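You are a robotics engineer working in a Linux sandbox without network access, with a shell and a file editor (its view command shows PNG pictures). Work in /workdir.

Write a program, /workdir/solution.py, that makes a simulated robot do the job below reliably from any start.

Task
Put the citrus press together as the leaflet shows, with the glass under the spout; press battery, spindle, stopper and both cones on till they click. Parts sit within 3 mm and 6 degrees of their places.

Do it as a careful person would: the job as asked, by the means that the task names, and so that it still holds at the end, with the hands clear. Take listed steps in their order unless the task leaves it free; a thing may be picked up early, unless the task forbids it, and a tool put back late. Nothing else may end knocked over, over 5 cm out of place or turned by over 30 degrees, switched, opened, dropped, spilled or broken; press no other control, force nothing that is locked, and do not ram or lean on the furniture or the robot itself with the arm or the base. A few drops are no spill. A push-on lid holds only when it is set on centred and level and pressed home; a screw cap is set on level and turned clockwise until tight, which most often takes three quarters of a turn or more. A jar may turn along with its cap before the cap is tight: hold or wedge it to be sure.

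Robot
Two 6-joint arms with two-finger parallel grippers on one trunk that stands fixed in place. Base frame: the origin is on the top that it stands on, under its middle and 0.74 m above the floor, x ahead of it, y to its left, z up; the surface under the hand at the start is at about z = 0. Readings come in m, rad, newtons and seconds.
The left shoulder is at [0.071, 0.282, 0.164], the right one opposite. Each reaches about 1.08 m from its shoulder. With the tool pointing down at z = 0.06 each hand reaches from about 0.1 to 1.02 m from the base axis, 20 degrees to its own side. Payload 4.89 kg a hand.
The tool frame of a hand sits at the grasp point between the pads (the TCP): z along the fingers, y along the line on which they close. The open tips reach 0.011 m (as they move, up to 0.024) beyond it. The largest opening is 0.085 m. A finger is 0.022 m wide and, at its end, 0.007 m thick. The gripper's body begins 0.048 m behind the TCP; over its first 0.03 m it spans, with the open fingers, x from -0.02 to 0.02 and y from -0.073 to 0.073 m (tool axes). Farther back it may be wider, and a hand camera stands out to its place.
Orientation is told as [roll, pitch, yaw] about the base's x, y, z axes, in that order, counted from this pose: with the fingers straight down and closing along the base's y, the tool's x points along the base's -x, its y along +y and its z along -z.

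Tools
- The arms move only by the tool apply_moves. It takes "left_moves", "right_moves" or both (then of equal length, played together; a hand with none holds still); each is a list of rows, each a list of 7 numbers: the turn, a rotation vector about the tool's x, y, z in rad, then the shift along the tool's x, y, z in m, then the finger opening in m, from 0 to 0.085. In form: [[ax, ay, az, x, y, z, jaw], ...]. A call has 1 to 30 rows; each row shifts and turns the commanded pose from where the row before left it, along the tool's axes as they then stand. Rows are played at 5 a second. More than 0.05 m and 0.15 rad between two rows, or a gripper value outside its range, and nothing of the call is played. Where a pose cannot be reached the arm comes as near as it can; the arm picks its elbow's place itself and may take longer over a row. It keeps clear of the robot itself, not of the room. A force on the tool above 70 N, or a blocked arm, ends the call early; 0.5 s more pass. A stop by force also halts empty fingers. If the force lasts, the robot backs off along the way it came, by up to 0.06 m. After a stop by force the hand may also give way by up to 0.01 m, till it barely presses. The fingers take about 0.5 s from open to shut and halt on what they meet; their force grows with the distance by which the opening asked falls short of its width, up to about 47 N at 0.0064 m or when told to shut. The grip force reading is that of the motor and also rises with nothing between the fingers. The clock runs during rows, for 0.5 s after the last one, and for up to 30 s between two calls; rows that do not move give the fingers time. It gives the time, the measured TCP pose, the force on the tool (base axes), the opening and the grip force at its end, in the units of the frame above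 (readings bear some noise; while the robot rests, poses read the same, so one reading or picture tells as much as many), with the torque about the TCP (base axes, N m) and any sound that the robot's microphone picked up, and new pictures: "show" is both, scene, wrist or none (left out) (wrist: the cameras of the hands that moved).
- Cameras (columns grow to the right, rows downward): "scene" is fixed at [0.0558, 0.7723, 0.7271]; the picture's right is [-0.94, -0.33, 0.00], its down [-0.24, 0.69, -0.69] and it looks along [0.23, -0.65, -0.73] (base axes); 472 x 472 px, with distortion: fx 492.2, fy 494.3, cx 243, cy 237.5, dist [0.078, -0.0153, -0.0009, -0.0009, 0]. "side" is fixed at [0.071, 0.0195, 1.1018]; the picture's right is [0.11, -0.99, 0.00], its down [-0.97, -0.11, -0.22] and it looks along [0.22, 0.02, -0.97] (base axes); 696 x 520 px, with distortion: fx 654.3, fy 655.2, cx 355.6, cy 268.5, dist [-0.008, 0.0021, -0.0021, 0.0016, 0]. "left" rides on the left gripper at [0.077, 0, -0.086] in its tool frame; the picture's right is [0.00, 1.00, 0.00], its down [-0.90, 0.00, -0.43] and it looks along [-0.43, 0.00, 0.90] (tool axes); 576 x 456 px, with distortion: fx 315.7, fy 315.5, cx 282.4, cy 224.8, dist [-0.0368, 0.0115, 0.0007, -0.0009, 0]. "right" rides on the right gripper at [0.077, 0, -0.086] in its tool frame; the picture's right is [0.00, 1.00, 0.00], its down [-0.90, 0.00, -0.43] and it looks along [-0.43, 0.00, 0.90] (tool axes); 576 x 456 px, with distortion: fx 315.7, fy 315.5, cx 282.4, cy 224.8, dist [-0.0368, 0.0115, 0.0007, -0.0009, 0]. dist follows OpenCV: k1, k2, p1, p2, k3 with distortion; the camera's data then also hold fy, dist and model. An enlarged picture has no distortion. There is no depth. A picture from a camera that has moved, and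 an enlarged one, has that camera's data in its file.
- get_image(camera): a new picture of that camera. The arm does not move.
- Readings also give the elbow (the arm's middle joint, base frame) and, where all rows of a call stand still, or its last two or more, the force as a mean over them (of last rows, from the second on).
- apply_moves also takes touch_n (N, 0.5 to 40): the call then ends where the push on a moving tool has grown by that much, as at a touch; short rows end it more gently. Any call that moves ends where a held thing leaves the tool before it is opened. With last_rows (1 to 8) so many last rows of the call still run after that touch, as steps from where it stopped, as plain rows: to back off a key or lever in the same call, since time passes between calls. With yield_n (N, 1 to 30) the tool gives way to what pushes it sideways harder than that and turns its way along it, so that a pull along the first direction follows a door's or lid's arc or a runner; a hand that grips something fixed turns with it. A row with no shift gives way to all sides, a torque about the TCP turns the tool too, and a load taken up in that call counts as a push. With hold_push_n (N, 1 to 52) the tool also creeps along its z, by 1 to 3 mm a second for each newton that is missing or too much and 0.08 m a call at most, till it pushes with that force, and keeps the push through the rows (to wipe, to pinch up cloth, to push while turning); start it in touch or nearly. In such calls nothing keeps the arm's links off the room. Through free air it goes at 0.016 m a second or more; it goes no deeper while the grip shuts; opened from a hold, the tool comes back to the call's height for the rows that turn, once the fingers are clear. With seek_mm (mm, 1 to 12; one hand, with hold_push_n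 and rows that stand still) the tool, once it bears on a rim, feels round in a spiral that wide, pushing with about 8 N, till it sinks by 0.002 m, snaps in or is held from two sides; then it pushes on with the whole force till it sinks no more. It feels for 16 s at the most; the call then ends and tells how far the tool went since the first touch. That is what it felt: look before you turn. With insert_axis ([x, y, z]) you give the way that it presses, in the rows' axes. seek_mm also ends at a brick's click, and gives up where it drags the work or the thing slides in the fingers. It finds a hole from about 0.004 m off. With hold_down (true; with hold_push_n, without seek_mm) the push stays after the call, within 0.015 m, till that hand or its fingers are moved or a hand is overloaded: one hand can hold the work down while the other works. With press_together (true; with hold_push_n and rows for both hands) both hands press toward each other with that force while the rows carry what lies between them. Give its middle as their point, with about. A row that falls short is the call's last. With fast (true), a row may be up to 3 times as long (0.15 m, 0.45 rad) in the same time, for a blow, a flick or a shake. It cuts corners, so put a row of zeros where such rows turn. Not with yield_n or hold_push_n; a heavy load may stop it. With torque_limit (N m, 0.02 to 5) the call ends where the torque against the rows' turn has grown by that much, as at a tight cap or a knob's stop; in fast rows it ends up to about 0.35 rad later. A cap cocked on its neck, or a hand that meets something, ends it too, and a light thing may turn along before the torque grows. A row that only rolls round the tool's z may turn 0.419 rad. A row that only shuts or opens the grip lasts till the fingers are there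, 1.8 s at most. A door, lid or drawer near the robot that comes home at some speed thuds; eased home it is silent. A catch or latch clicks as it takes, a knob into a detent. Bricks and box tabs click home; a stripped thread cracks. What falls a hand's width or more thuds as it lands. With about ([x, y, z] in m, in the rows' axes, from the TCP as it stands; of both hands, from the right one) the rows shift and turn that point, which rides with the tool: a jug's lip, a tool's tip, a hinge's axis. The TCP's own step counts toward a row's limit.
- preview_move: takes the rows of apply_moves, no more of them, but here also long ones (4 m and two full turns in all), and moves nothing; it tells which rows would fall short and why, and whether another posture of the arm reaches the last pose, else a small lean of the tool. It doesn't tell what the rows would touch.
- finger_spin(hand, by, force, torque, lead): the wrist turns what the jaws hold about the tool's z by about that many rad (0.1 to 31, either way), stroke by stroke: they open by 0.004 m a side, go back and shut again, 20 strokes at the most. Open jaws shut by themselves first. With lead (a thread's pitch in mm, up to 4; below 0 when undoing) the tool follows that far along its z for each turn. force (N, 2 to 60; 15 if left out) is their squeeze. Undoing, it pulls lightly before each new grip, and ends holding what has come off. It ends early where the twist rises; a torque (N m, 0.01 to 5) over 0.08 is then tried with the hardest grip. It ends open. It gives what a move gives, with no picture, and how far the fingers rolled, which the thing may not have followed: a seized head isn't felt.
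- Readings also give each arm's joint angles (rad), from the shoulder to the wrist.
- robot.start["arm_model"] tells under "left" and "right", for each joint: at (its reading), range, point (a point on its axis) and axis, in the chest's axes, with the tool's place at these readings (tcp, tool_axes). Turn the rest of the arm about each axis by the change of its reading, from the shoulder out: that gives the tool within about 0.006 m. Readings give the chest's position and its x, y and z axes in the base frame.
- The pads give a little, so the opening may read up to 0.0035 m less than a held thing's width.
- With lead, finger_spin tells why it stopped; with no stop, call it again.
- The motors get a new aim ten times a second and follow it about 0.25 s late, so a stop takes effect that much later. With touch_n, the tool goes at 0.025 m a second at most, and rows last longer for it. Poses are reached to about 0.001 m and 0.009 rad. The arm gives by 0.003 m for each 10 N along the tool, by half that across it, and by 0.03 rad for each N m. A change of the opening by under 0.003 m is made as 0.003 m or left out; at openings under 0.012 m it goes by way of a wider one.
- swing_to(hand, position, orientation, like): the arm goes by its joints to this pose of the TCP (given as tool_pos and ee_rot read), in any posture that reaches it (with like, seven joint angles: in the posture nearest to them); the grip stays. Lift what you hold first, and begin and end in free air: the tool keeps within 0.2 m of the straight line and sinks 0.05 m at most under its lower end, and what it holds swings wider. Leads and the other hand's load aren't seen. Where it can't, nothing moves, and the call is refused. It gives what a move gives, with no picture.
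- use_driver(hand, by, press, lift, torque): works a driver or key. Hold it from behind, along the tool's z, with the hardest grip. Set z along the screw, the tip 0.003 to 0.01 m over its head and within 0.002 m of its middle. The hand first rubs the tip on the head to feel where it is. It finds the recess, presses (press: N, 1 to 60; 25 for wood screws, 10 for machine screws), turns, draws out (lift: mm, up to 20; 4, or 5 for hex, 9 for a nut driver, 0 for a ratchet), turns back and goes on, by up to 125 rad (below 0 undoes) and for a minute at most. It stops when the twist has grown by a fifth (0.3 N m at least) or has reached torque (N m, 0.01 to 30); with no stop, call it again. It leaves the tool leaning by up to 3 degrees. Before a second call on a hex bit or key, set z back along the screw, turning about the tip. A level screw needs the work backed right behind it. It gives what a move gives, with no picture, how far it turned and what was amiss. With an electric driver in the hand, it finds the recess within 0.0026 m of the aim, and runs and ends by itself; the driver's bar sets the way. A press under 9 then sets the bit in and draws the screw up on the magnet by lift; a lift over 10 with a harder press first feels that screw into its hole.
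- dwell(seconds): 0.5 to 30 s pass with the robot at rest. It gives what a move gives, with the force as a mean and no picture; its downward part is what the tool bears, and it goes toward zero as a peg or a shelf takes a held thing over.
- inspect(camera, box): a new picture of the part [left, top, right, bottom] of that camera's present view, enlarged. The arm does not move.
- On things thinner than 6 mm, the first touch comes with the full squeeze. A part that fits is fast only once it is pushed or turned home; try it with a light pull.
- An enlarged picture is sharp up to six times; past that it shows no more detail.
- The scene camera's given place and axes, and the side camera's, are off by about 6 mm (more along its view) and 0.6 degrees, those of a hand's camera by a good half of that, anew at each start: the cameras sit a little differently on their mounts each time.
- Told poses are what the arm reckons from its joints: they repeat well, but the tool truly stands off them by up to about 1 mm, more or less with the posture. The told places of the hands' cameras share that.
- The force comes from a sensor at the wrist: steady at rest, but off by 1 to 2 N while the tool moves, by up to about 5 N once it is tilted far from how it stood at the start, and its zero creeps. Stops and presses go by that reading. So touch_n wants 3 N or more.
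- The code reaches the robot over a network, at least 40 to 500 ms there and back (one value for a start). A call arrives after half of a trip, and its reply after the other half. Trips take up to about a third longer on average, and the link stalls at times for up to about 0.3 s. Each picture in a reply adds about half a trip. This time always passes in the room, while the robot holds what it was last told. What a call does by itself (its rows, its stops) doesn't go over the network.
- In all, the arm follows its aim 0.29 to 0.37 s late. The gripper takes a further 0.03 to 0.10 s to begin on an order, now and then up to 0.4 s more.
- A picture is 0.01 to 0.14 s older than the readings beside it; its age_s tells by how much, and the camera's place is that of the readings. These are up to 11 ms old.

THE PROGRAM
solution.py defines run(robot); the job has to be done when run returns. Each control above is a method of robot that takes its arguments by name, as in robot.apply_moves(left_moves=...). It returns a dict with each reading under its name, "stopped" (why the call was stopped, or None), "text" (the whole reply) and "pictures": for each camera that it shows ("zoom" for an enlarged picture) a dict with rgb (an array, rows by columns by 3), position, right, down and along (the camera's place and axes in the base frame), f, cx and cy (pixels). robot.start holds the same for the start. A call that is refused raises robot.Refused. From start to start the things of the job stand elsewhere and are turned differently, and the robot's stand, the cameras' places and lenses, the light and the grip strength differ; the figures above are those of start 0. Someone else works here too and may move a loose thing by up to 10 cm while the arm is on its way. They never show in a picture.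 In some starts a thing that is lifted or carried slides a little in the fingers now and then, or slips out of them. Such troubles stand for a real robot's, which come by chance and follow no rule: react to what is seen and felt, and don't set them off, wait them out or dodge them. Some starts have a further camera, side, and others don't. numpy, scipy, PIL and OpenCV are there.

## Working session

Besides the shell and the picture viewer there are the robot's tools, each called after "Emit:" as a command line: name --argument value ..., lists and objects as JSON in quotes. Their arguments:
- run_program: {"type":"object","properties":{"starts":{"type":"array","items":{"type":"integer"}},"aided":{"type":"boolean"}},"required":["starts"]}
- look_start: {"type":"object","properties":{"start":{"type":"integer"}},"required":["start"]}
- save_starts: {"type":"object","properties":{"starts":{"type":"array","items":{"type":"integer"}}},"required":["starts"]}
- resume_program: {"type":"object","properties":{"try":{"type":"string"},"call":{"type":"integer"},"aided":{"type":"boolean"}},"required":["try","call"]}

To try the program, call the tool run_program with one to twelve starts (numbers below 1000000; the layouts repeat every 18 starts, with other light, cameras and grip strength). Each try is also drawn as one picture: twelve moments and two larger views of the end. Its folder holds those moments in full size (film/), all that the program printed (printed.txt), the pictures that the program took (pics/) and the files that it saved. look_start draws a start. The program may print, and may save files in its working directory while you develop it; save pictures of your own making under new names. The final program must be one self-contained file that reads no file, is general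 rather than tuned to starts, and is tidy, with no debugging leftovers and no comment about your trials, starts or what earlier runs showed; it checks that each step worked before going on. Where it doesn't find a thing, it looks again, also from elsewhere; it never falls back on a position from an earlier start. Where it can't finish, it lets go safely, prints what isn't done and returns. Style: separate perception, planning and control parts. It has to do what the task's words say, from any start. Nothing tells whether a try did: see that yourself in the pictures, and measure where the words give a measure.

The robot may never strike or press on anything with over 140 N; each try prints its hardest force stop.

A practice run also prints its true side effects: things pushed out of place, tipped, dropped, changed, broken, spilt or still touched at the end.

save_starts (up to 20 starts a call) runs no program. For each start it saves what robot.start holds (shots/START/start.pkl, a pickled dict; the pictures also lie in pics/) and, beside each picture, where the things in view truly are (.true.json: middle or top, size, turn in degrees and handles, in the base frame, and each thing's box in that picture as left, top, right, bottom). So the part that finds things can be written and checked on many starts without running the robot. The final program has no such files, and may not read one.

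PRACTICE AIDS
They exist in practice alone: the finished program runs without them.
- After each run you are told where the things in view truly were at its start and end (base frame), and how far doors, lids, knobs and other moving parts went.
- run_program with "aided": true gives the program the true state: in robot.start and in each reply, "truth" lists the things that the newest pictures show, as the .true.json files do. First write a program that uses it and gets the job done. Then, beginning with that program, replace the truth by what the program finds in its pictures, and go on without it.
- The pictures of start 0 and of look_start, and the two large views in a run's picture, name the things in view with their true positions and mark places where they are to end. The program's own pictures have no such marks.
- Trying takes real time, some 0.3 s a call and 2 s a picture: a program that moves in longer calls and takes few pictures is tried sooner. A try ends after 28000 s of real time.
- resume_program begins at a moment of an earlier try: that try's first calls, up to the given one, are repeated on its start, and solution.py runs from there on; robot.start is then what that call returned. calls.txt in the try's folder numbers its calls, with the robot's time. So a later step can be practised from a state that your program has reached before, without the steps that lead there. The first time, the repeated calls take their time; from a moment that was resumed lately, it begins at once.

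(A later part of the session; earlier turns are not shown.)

```bash
cd /workdir && ls && ls dev && wc -l dev/s*.py dev/dev.py && cat dev/build.sh && cat dev/s1_geometry.py dev/s2_parts.py
```

```text
dev
pics
runs
shots
solution.py
start0
build.sh
cal.py
cal8.pkl
data.py
dev.py
ex1.py
ex2.py
ex3.py
fing.py
h.py
lib0.py
load.py
m1.py
m2.py
meas.py
mont.py
mounts.pkl
old
r
rz.py
s1_geometry.py
s2_parts.py
s3_perception.py
s4_planning.py
s5_control.py
s6_scout.py
s7_job.py
sv.py
t.py
t2.py
t3.py
vm.py
x1.py
   302 dev/s1_geometry.py
   252 dev/s2_parts.py
   481 dev/s3_perception.py
   469 dev/s4_planning.py
   148 dev/s5_control.py
   157 dev/s6_scout.py
   293 dev/s7_job.py
     5 dev/sv.py
    71 dev/dev.py
  2178 total
#!/bin/bash
# build.sh: dev build; build.sh RUN CALL [last part]: dev build for resuming; FINAL=1 build.sh: without the DEV lines
cd /workdir/dev
if [ -n "$FINAL" ]; then cat s[1-9]*_*.py | grep -v '# DEV$' > ../solution.py; else cat s[1-9]*_*.py dev.py $X > ../solution.py; fi
if [ -n "$1" ]; then d=$(ls -d /workdir/runs/*$1* | head -1); sed -i "s|_RESUME = None  # RESUME|_RESUME = ('$d', $2${3:+, '$3'})|" ../solution.py; fi
python3 -m py_compile ../solution.py && wc -l ../solution.py; rm -rf ../__pycache__
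import math
from dataclasses import dataclass
from functools import cache, cached_property
from itertools import product

import cv2
import numpy as np
from scipy.optimize import least_squares
from scipy.spatial.transform import Rotation

# ======================================================================================
# Geometry: poses and solids
# ======================================================================================

MM = 0.001
X, Y, Z = np.eye(3)
DOWN = np.diag([-1.0, 1.0, -1.0])       # tool axes with the fingers straight down
HANDS = ("left", "right")


def rot(vector):
    return cv2.Rodrigues(np.asarray(vector, float))[0]


def rotvec(matrix):
    return Rotation.from_matrix(matrix).as_rotvec()


def unit(v):
    v = np.asarray(v, float)
    return v / np.maximum(np.linalg.norm(v, axis=-1, keepdims=True), 1e-12)


def wrap(angle):
    return (angle + np.pi) % (2 * np.pi) - np.pi


def frame(position=(0, 0, 0), axes=np.eye(3)):
    pose = np.eye(4)
    pose[:3, :3], pose[:3, 3] = axes, position
    return pose


def inv(pose):
    return frame(-pose[:3, :3].T @ pose[:3, 3], pose[:3, :3].T)


def apply(pose, points):
    return np.asarray(points, float) @ pose[:3, :3].T + pose[:3, 3]


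def shifted(pose, offset):
    return frame(pose[:3, 3] + offset, pose[:3, :3])


def turned(pose, vector, about):
    """The pose after a turn by a rotation vector about a point, both in the outer frame."""
    turn = rot(vector)
    return frame(about + turn @ (pose[:3, 3] - about), turn @ pose[:3, :3])


def angle_between(a, b):
    return math.atan2(np.linalg.norm(np.cross(a, b)), np.dot(a, b))


def turn_between(a, b):
    """The shortest rotation vector that takes direction a to direction b."""
    axis = np.cross(a, b)
    if np.linalg.norm(axis) < 1e-9:
        axis = np.cross(a, X if abs(a[0]) < 0.9 else Y)
    return unit(axis) * angle_between(a, b)


def heading(vector):
    return math.atan2(vector[1], vector[0])


def gap(a, b):
    """Distance and angle between two poses."""
    return np.linalg.norm(a[:3, 3] - b[:3, 3]), np.linalg.norm(rotvec(a[:3, :3].T @ b[:3, :3]))


def between(a, b, share):
    turn = rot(share * rotvec(b[:3, :3] @ a[:3, :3].T))
    return frame(a[:3, 3] + share * (b[:3, 3] - a[:3, 3]), turn @ a[:3, :3])


def along_line(a, b, spacing):
    count = max(1, int(np.linalg.norm(b - a) / spacing))
    return a + np.outer((np.arange(count) + 0.5) / count, b - a)


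def polygon_distance(points, corners):
    """Signed distance of 2D points from a closed polygon, below zero inside."""
    sides = np.roll(corners, -1, 0) - corners
    rel = points[:, None] - corners
    share = np.clip((rel * sides).sum(2) / np.maximum((sides ** 2).sum(1), 1e-12), 0, 1)
    distance = np.sqrt(((rel - share[..., None] * sides) ** 2).sum(2).min(1))
    straddles = (rel[..., 1] < 0) != (rel[..., 1] < sides[:, 1])
    beside = (rel[..., 0] * sides[:, 1] - rel[..., 1] * sides[:, 0]) * sides[:, 1] < 0
    return np.where((straddles & beside).sum(1) % 2 == 1, -distance, distance)


class Lathe:
    """A solid of revolution about z.

    profile: its (radius, height) corners in mm, counter-clockwise. creases: the corners that
    show as a line even where they aren't on the silhouette. notch: half the angle of a gap at +x.
    """

    def __init__(self, profile, creases=(), centre=(0, 0), notch=0.0):
        self.profile = np.array(profile, float) * MM
        self.creases, self.notch = creases, notch
        self.centre = np.array([*centre, 0.0]) * MM
        self.sides = np.roll(self.profile, -1, 0) - self.profile
        self.normals = unit(self.sides[:, ::-1] * [1, -1])

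    def outline(self, eye, spacing):
        """Points on the edges seen from eye: places, tangents and outward normals."""
        eye = eye - self.centre
        reach, bearing = math.hypot(eye[0], eye[1]), heading(eye)
        pieces = []
        for k, (r, z) in enumerate(self.profile):
            if r <= 0:
                continue
            count = max(8, int(2 * np.pi * r / spacing))
            angles = (np.arange(count) + 0.5) * 2 * np.pi / count
            before, after = self.normals[k - 1], self.normals[k]
            ray = np.stack([reach * np.cos(angles - bearing) - r, np.full(count, eye[2] - z)], 1)
            convex = before[0] * after[1] - before[1] * after[0] > 0
            silhouette = ((ray @ before > 0) != (ray @ after > 0)) & convex
            keep = silhouette | ((k in self.creases) & (ray @ before > 0) & (ray @ after > 0))
            out = np.stack([np.cos(angles), np.sin(angles), np.zeros(count)], 1)[keep]
            middle = unit(before + after)
            pieces.append((r * out + z * Z, out[:, [1, 0, 2]] * [-1, 1, 0], middle[0] * out + middle[1] * Z))
        for (r, z), side, (nr, nz) in zip(self.profile, self.sides, self.normals):
            if nr < 1e-3 or np.linalg.norm(side) < spacing / 2:
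                continue
            cosine = (nr * r - nz * (eye[2] - z)) / (nr * reach + 1e-12)
            for sign in (1, -1) if abs(cosine) < 1 else ():
                angle = bearing + sign * math.acos(cosine)
                out = np.array([math.cos(angle), math.sin(angle), 0])
                start, step = r * out + z * Z, side[0] * out + side[1] * Z
                places = along_line(start, start + step, spacing)
                ones = np.ones((len(places), 1))
                pieces.append((places, ones * unit(step), ones * (nr * out + nz * Z)))
        places, tangents, normals = (np.concatenate(a) for a in zip(*pieces))
        keep = np.abs(np.arctan2(places[:, 1], places[:, 0])) >= self.notch
        return places[keep] + self.centre, tangents[keep], normals[keep]

    def hides(self, points, eye):
        start, ray = (points - self.centre)[:, None], (eye - points)[:, None]
        (r0, z0), (nr, nz) = self.profile.T, self.normals.T
        flat = np.abs(nr) < 1e-6
        p, q = nr * r0 - nz * (start[..., 2] - z0), -nz * ray[..., 2]
        a = nr ** 2 * (ray[..., :2] ** 2).sum(2) - q * q
        b = nr ** 2 * (ray[..., :2] * start[..., :2]).sum(2) - p * q
        c = nr ** 2 * (start[..., :2] ** 2).sum(2) - p * p
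        disc = np.where(flat, 0.0, b * b - a * c)
        root, hidden = np.sqrt(np.maximum(disc, 0)), np.zeros(len(points), bool)
        for sign in (1, -1):
            t = (sign * root - b) / np.where(np.abs(a) < 1e-14, 1e-14, a)
            hit = start + t[..., None] * ray
            dr, dz = np.hypot(hit[..., 0], hit[..., 1]) - r0, hit[..., 2] - z0
            share = (dr * self.sides[:, 0] + dz * self.sides[:, 1]) / (self.sides ** 2).sum(1)
            on_side = (disc >= 0) & (share >= 0) & (share <= 1) & (np.abs(dr * nr + dz * nz) < 1e-5)
            hidden |= (on_side & (t > 0) & (t < 1)).any(1)
        return hidden

    def distance(self, points):
        rel = points - self.centre
        return polygon_distance(np.stack([np.hypot(rel[:, 0], rel[:, 1]), rel[:, 2]], 1), self.profile)

    def corners(self):
        angles = np.linspace(0, 2 * np.pi, 24, endpoint=False)
        out = np.stack([np.cos(angles), np.sin(angles), 0 * angles], 1)
        return np.concatenate([r * out + z * Z for r, z in self.profile if r > 0]) + self.centre


class Prism:
    """A convex upright prism: corners in mm, counter-clockwise, between two heights.

    rounding: the radius of its edges, by which its silhouette draws in.
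    """

    def __init__(self, corners, bottom, top, creases=True, rounding=0.0):
        self.plan, self.bottom, self.top = np.array(corners, float) * MM, bottom * MM, top * MM
        self.creases, self.rounding = creases, rounding * MM
        sides = np.roll(self.plan, -1, 0) - self.plan
        walls = unit(np.c_[sides[:, 1], -sides[:, 0], np.zeros(len(sides))])
        self.normals = np.r_[walls, [Z, -Z]]
        self.offsets = np.r_[(walls[:, :2] * self.plan).sum(1), self.top, -self.bottom]

    def outline(self, eye, spacing):
        count, pieces = len(self.plan), []
        facing = self.normals @ eye > self.offsets
        for k in range(count):
            a, b = self.plan[k], self.plan[(k + 1) % count]
            for start, end, other in (((*a, self.top), (*b, self.top), count),
                                      ((*a, self.bottom), (*b, self.bottom), count + 1),
                                      ((*a, self.bottom), (*a, self.top), (k - 1) % count)):
                if facing[k] != facing[other] or (self.creases and facing[k]):
                    start, end = np.array(start), np.array(end)
                    places = along_line(start, end, spacing)
                    ones = np.ones((len(places), 1))
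                    pieces.append((places, ones * unit(end - start), ones * (self.normals[k] + self.normals[other])))
        places, tangents, corners = (np.concatenate(a) for a in zip(*pieces))
        outward = unit(np.cross(tangents, places - eye))
        outward *= np.sign((outward * corners).sum(1, keepdims=True))
        return places + self.rounding * (outward - corners), tangents, unit(corners)

    def hides(self, points, eye):
        rate = (eye - points) @ self.normals.T
        t = (self.offsets - self.rounding / 3 - points @ self.normals.T) / np.where(np.abs(rate) < 1e-12, 1e-12, rate)
        enter, leave = np.where(rate < 0, t, 0).max(1), np.where(rate >= 0, t, 1).min(1)
        return np.maximum(enter, 0) < np.minimum(leave, 1)

    def distance(self, points):
        beyond = points @ self.normals.T - self.offsets
        side, end = beyond[:, :-2].max(1), beyond[:, -2:].max(1)
        return np.hypot(np.maximum(side, 0), np.maximum(end, 0)) + np.minimum(np.maximum(side, end), 0)

    def corners(self):
        rim = np.concatenate([np.linspace(a, b, 3, endpoint=False)
                              for a, b in zip(self.plan, np.roll(self.plan, -1, 0))])
        return np.concatenate([np.c_[rim, np.full(len(rim), z)] for z in (self.bottom, self.top)])


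class Oval:
    """A solid squeezed along y to a share of its width."""

    def __init__(self, solid, share):
        self.solid, self.scale = solid, np.array([1, share, 1])

    def outline(self, eye, spacing):
        places, tangents, normals = self.solid.outline(eye / self.scale, spacing)
        return places * self.scale, unit(tangents * self.scale), unit(normals / self.scale)

    def hides(self, points, eye):
        return self.solid.hides(points / self.scale, eye / self.scale)

    def corners(self):
        return self.solid.corners() * self.scale


class Lines:
    """Straight edges, each from one point to another (mm), that always show and hide nothing."""

    def __init__(self, *ends):
        self.ends = np.array(ends, float) * MM

    def outline(self, eye, spacing):
        runs = [along_line(a, b, spacing) for a, b in self.ends]
        tangents = np.repeat(unit(self.ends[:, 1] - self.ends[:, 0]), [len(run) for run in runs], 0)
        return np.concatenate(runs), tangents, 0 * tangents

    def hides(self, points, eye):
        return np.zeros(len(points), bool)

    def corners(self):
        return self.ends.reshape(-1, 3)


def box(xs, ys, zs, **more):
    return Prism([(xs[0], ys[0]), (xs[1], ys[0]), (xs[1], ys[1]), (xs[0], ys[1])], *zs, **more)


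def cylinder(radius, bottom, top, **more):
    return Lathe([(0, bottom), (radius, bottom), (radius, top), (0, top)], **more)


class Shape:
    """A union of solids in a frame of its own.

    tints: the colours of its first solids. clear: the solids that hide nothing. flutes: how far
    its true outline wavers about theirs (mm).
    """

    def __init__(self, *solids, tints=(), clear=(), flutes=0.0):
        self.solids, self.tints, self.flutes = solids, tints, flutes * MM
        self.opaque = [solid for k, solid in enumerate(solids) if k not in clear]
        self.points = np.concatenate([s.corners() for s in solids])
        self.low, self.high = self.points.min(0), self.points.max(0)
        self.middle = (self.low + self.high) / 2
        self.radius = np.linalg.norm(self.points - self.middle, axis=1).max()

    def outline(self, eye, spacing):
        """Points on the visible edges: places, tangents, outward normals and the solid of each."""
        pieces = [solid.outline(eye, spacing) for solid in self.solids]
        owners = np.repeat(np.arange(len(pieces)), [len(piece[0]) for piece in pieces])
        places, tangents, normals = (np.concatenate(a) for a in zip(*pieces))
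        keep = ~self.hides(places + 0.2 * MM * normals, eye)
        return places[keep], tangents[keep], normals[keep], owners[keep]

    def hides(self, points, eye):
        hidden = np.zeros(len(points), bool)
        for solid in self.opaque:
            hidden |= solid.hides(points, eye)
        return hidden

    def distance(self, points):
        return np.min([s.distance(points) for s in self.solids], 0)


# ======================================================================================
# The press and its parts (mm). Each part's frame has z up and its origin at the foot, as assembled.
# ======================================================================================

BOARD_TOP = 8 * MM

FOOT = [(-95.5, -22), (-93.5, -31), (-86, -39), (-30, -65), (30, -65), (122, -41.5), (133, -34),
        (137.5, -22)]
FOOT += [(x, -y) for x, y in reversed(FOOT)]

BASE = Shape(
    Prism(FOOT, 0.5, 11.5, creases=False),
    cylinder(60.9, 11.5, 99.7, creases=(1,)),
    Lathe([(57, 99.7), (60.9, 99.7), (60.9, 105.4), (57, 105.4)], creases=(2, 3), notch=0.2),
    Lathe([(5.3, 99.7), (12.9, 99.7), (12.9, 105.4), (6.2, 105.4), (5.3, 104.5)], creases=(1, 4)),
    box((60, 69.8), (-9, 9), (93, 99.7)),
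    box((-89.7, -86.2), (-24, 24), (11.5, 43.5), creases=False),
    box((-64.8, -61.3), (-24, 24), (11.5, 43.5), creases=False),
    box((-89.7, -61.3), (20.7, 24), (11.5, 43.5), creases=False),
    box((-89.7, -61.3), (-24, -20.7), (11.5, 43.5), creases=False),
    Lathe([(34.7, 11.5), (37, 11.5), (37, 14.7), (34.7, 14.7)], creases=(3,), centre=(100, 0)))

LEAFLET = Shape(Prism([(0, 0), (190, 0), (190, 262), (186, 265)], -210, 210), tints=("plain",))
LEAFLET_UPRIGHT = frame(axes=np.array([[1.0, 0, 0], [0, 0, -1], [0, 1, 0]]))
BOARD = Shape(box((-125, 125), (-145, 145), (0, 8), creases=False), tints=("plain",))
SOCKET = Shape(Lathe([(5.5, 0), (15, 0), (12.5, 13.5), (5.5, 13.5)], creases=(2, 3)))

ANY_PITCH = tuple(range(-180, 180, 10))
LEANING = tuple(range(-48, 49, 8))


@dataclass(frozen=True)
class Grip:
    """A place on a part that the pads can pinch (mm)."""
    width: float
    low: float                  # the pads bear on the part from this height ...
    high: float                 # ... to this one
    wall: float = 0.0           # radius of the wall that is pinched; 0 for a grip right across
    azimuths: tuple = ()        # closing directions in degrees; none where any will do
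    pitches: tuple = LEANING    # angles of the fingers from the part's downward axis, in degrees
    squeeze: float = 10.0       # how far the opening asked falls short of the width
    cost: float = 0.0

    @property
    def release(self):
        """The opening (m) that lets go of it."""
        return max(self.width + 8, 13) * MM


@dataclass(frozen=True)
class Part:
    name: str
    shape: Shape
    seat: tuple                 # place of its origin in the base's frame (mm)
    grips: tuple
    onto: str = "base"          # the part that takes it
    rests: tuple = (0,)         # tilts of its axis at which it lies still, in degrees
    upsets: tuple = (180,)      # further ones, after a fall
    stopovers: tuple = (0,)     # those in which it may be put down to change the grasp
    symmetry: int = 0           # how many turns about z look alike; 0 for a round part
    entry: float = 10.0         # how far above its seat it first meets the press (mm)
    clicks: bool = False
    turns_over: bool = False    # alike either way up
    soft: bool = False          # goes oval in the grip, and round again when let go at its entry

    @property
    def height(self):
        return self.shape.points[:, 2].max()


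PARTS = (
    Part("battery", Shape(box((-10, 10), (-20, 20), (0, 52), creases=False, rounding=2),
                          box((-10, 10), (-20, 20), (52, 64), creases=False, rounding=2), tints=("blue", "dark")),
         (-75.5, 0, 15),
         (Grip(40, 42, 64, azimuths=(90, 270), pitches=ANY_PITCH),
          Grip(40, 21, 43, azimuths=(90, 270), pitches=ANY_PITCH, cost=1),
          Grip(20, 42, 64, azimuths=(0, 180), pitches=ANY_PITCH, cost=1)),
         rests=(0, 90, 180), upsets=(78, 102), stopovers=(0, 90), symmetry=2, entry=29, clicks=True),
    Part("drip dish", Shape(Lathe([(0, 0), (32.2, 0), (32.9, 12.7), (30.1, 12.7), (30.1, 2.8), (0, 2.8)],
                                  creases=(2, 3, 4))),
         (100, 0, 12), (Grip(66, 3, 12.5),), entry=3),
    Part("glass", Shape(Lathe([(0, 0), (26, 0), (27.8, 71.6), (25, 71.6), (23, 6), (0, 6)], creases=(2, 3)),
                        cylinder(23, 5.9, 6), clear=(0, 1)),
         (100, 0, 15), (Grip(55, 48, 72, pitches=ANY_PITCH, squeeze=4),),
         upsets=(88.5, 180), entry=10),
    Part("spindle", Shape(Lathe([(0, 0), (3.8, 0), (4.9, 1.1), (4.9, 18), (8.9, 18), (8.9, 23), (5, 23),
                                 (5, 60.5), (3.5, 62), (0, 62)], creases=(1, 4, 5, 8))),
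         (0, 0, 88), (Grip(10, 38, 60, pitches=ANY_PITCH), Grip(10, 26, 46, pitches=ANY_PITCH, cost=0.5),
                      Grip(10, 1, 16, pitches=ANY_PITCH, cost=2)),
         rests=(96,), upsets=(0, 78, 108), stopovers=(96,), entry=18, clicks=True),
    Part("seal ring", Shape(Lathe([(14.5, 0), (18, 0), (19, 1), (19, 7.7), (17.9, 8.8), (14.5, 8.8)],
                                  creases=(5,)), tints=("red",)),
         (0, 0, 100), (Grip(38, 1, 8),), entry=6, turns_over=True, soft=True),
    Part("collector", Shape(
        Lathe([(20, 0), (55.8, 0), (55.8, 33.6), (52.9, 33.6), (52.9, 3), (22.9, 3), (22.9, 10.8),
               (14.1, 17.4), (10.9, 17.4), (10.9, 16), (20, 9)], creases=(2, 3, 6, 8)),
        box((55, 72), (-8, 8), (0.3, 9.6)),
        Lathe([(4.9, 0), (8.9, 0), (8.9, 13), (4.9, 13)], creases=(2, 3), centre=(80, 0))),
         (0, 0, 100), (Grip(3.5, 15, 34, wall=54.4),), symmetry=1, entry=6),
    Part("stopper", Shape(Lathe([(0, 0), (3.4, 0), (4.4, 1), (4.4, 11.2), (9.9, 11.2), (9.9, 22), (8.6, 23.4),
                                 (0, 23.4)]), tints=("red",)),
         (80, 0, 103), (Grip(20, 12, 22, pitches=ANY_PITCH),), "collector",
         rests=(0, 180), upsets=(64, 90), stopovers=(0, 90), entry=10, clicks=True),
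    Part("sieve", Shape(Lathe([(12, 0), (49, 0), (50, 1), (50, 14), (57.7, 14), (57.7, 27), (54.9, 27),
                               (54.9, 17), (47, 17), (47, 3), (12, 3)], creases=(5, 6, 7, 8, 10))),
         (0, 0, 120), (Grip(3.5, 19, 27, wall=56.3),), "collector", entry=14),
    Part("small cone", Shape(Lathe([(0, 0), (25.9, 0), (25.9, 2.3), (21, 2.3), (20.7, 12), (16.5, 22.4),
                                    (10.3, 30), (2, 37), (0, 37)], creases=(2,)), tints=("yellow",), flutes=0.2),
         (0, 0, 126), (Grip(42, 4, 14),), entry=24, clicks=True),
    Part("large cone", Shape(Lathe([(0, 0), (28.8, 0), (28.6, 9), (26.7, 18.5), (21.8, 28), (14, 38.5), (2, 48),
                                    (0, 48)]), tints=("orange",), flutes=0.8),
         (0, 0, 129), (Grip(57, 2.5, 12),), entry=34, clicks=True),
    Part("dust cover", Shape(Lathe([(0, 0), (53.8, 0), (53.8, 24.2), (43, 36), (30, 46), (0, 46)], creases=(2, 4)),
                             Lathe([(0, 46), (9, 46), (10, 60), (8, 62), (0, 62)], creases=(2,)), clear=(0,)),
         (0, 0, 137), (Grip(20, 49, 60),), "sieve", entry=10),
)
PART = {part.name: part for part in PARTS}


def seat_pose(part, base):
    return base @ frame(np.array(part.seat) * MM)


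# ======================================================================================
# The robot's build
# ======================================================================================

JAW_MAX = 0.085
CAMERA_MOUNT = frame((0.077, 0, -0.086), np.array([[0, -0.902, -0.431], [1, 0, 0], [0, -0.431, 0.902]])
                     / [1, math.hypot(0.902, 0.431), math.hypot(0.902, 0.431)])
PAD_EDGES = Shape(Lines(*[[(x, side * y, z) for x, y, z in ends] for side in (1, -1) for ends in (
    ((11, 43.9, -25.4), (11, 43.9, 7)), ((11, 49.1, -25.4), (11, 49.1, 7)), ((11, 44.6, -26.4), (11, 48.4, -26.4)),
    ((-10.8, 42.55, -25.4), (-10.8, 42.55, 7)), ((-6, 42.55, 10.85), (6, 42.55, 10.85)))]))     # with the jaws open


def tip_reach(opening):
    """How far the fingertips stand beyond the TCP; they swing back as they open."""
    link = 0.06
    return 0.024 - link + math.sqrt(link ** 2 - (opening / 2 - 0.005) ** 2)


def finger_shape(opening):
    """The fingers as solids in the tool frame, for telling what they hide."""
    half, tip = opening / 2 / MM, tip_reach(opening) / MM
    solids = []
    for s in (1, -1):
        solids.append(box((-12, 12), sorted((s * (half - 0.3), s * (half + 9.5))), (tip - 40, tip + 1)))
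        solids.append(box((-21, 21), sorted((s * (half + 1), s * (half + 33))), (tip - 75, tip - 33)))
    return Shape(*solids, box((-38, 38), (-40, 40), (-120, -62)))


@cache
def hand_spheres(opening):
    """The gripper and its camera as spheres in the tool frame: x, y, z, radius, margin to keep."""
    half, tip = opening / 2, tip_reach(opening)
    spheres = []
    for s in (1, -1):
        for x in (-0.0105, -0.005, 0, 0.005, 0.0105):
            for back in (0.0005, 0.006, 0.013, 0.022, 0.032):
                spheres += [(x, s * (half + out), tip - back, 0.0005, 0.0008) for out in (0.0005, 0.0075)]
        for x in (-0.007, 0.007):
            spheres += [(x, s * (half + 0.009), tip - 0.034, 0.007, 0.002),
                        (x, s * (half + 0.017), tip - 0.043, 0.007, 0.002),
                        (x, s * (half + 0.025), tip - 0.052, 0.008, 0.002),
                        (x, s * (half / 2 + 0.043), -0.064, 0.012, 0.003), (x, s * 0.052, -0.083, 0.016, 0.003)]
        for x in (-0.012, 0, 0.012):
            spheres += [(x, s * (half + 0.007), tip - 0.046, 0.008, 0.002),
                        (x, s * (half / 2 + 0.01), -0.058, 0.008, 0.002)]
        spheres += [(x, s * 0.018, -0.083, 0.02, 0.003) for x in (-0.014, 0.014)]
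    spheres += [(0, 0, -0.108, 0.04, 0.004), (0, 0, -0.135, 0.042, 0.005), (0.05, 0, -0.11, 0.015, 0.006),
                (0.081, 0, -0.095, 0.027, 0.008)]
    return np.array(spheres)


class Chain:
    """Kinematics of one arm, with the elbow up and the wrist as it stands at the start."""

    UPPER, FORE, OFFSET, WRIST, TOOL = 0.425, 0.392, 0.134, 0.1, 0.242

    def __init__(self, hand, start):
        model = start["arm_model"][hand]
        self.side = 1 if hand == "right" else -1
        self.shoulder = np.array(start["chest position"]) + model["point"][0]
        self.low, self.high = np.delete(np.array(model["range"]), 2, 0).T + [[0.05], [-0.05]]
        self.low[2], self.low[4], self.high[4] = 0.3, 0.3, np.pi - 0.3      # off the singular postures

    def joints_at(self, qs):
        """Sideways axis, elbow, three wrist points and tool poses for rows of joint angles."""
        qs = np.atleast_2d(qs)
        azimuth = self.side * qs[:, :1]
        ahead = np.cos(azimuth) * X + np.sin(azimuth) * Y
        aside = self.side * (np.cos(azimuth) * Y - np.sin(azimuth) * X)

        def leaning(angle):
            return np.sin(angle)[:, None] * ahead + np.cos(angle)[:, None] * Z

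        elbow = self.shoulder + self.UPPER * leaning(qs[:, 1])
        first = elbow + self.FORE * leaning(qs[:, 1] + qs[:, 2])
        second = first + self.OFFSET * aside
        lean = qs[:, 1] + qs[:, 2] - qs[:, 3] + np.pi / 2
        link = leaning(lean)
        third = second + self.WRIST * link
        tz = np.cos(qs[:, 4:5]) * aside + np.sin(qs[:, 4:5]) * leaning(lean + np.pi / 2)
        tx = -np.cos(qs[:, 5:]) * link - self.side * np.sin(qs[:, 5:]) * np.cross(tz, link)
        tools = np.tile(np.eye(4), (len(qs), 1, 1))
        tools[:, :3] = np.stack([tx, np.cross(tz, tx), tz, third + self.TOOL * tz], 2)
        return aside, elbow, first, second, third, tools

    def forward(self, qs):
        return self.joints_at(qs)[-1]

    def inverse(self, poses):
        """Joint angles for tool poses; rows of NaN where there are none."""
        poses = np.reshape(poses, (-1, 4, 4))
        tx, tz = poses[:, :3, 0], poses[:, :3, 2]
        third = poses[:, :3, 3] - self.TOOL * tz - self.shoulder
        reach = np.hypot(third[:, 0], third[:, 1])
        azimuth = (np.arctan2(third[:, 1], third[:, 0])
                   - self.side * np.arcsin(np.minimum(self.OFFSET / reach, 1)))[:, None]
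        ahead = np.cos(azimuth) * X + np.sin(azimuth) * Y
        aside = self.side * (np.cos(azimuth) * Y - np.sin(azimuth) * X)
        lean = np.arctan2((tz * ahead).sum(1), tz[:, 2]) - np.pi / 2
        link = np.sin(lean)[:, None] * ahead + np.cos(lean)[:, None] * Z
        second = third - self.WRIST * link
        out, up = (second * ahead).sum(1), second[:, 2]
        cosine = (out ** 2 + up ** 2 - self.UPPER ** 2 - self.FORE ** 2) / (2 * self.UPPER * self.FORE)
        bend = np.arccos(np.clip(cosine, -1, 1))
        lift = np.arctan2(out, up) - np.arctan2(self.FORE * np.sin(bend), self.UPPER + self.FORE * np.cos(bend))
        qs = np.stack([self.side * azimuth[:, 0], lift, bend, wrap(lift + bend + np.pi / 2 - lean - 1.8) + 1.8,
                       np.arccos(np.clip((tz * aside).sum(1), -1, 1)),
                       self.side * np.arctan2(-(tx * np.cross(tz, link)).sum(1), -(tx * link).sum(1))], 1)
        qs[(reach < self.OFFSET + 0.03) | (qs < self.low).any(1) | (qs > self.high).any(1)] = np.nan
        return qs

    def link_spheres(self, qs):
        """Spheres round the links, from the pedestal out: centres, radii, and the link of each."""
        aside, elbow, first, second, third, tools = self.joints_at(qs)
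        shoulder = self.shoulder + 0 * elbow
        link, tz = (third - second) / self.WRIST, tools[:, :3, 2]
        tubes = ((shoulder - 0.13 * Z, shoulder + 0.015 * Z, 0.072, 3, 0),
                 (shoulder + 0.08 * aside, shoulder + 0.16 * aside, 0.068, 2, 0),
                 (shoulder + 0.138 * aside, elbow + 0.138 * aside, 0.058, 9, 0),
                 (elbow, elbow + 0.16 * aside, 0.066, 4, 1),
                 (elbow + 0.007 * aside, first + 0.007 * aside, 0.047, 9, 1),
                 (first - 0.02 * aside, second, 0.047, 5, 2),
                 (second - 0.03 * link, third, 0.047, 4, 2),
                 (third - 0.03 * tz, third + 0.08 * tz, 0.046, 4, 3))
        centres = np.concatenate([np.linspace(a, b, n, axis=1) for a, b, _, n, _ in tubes], 1)
        counts = [tube[3] for tube in tubes]
        return centres, np.repeat([t[2] for t in tubes], counts), np.repeat([t[4] for t in tubes], counts), tools
```

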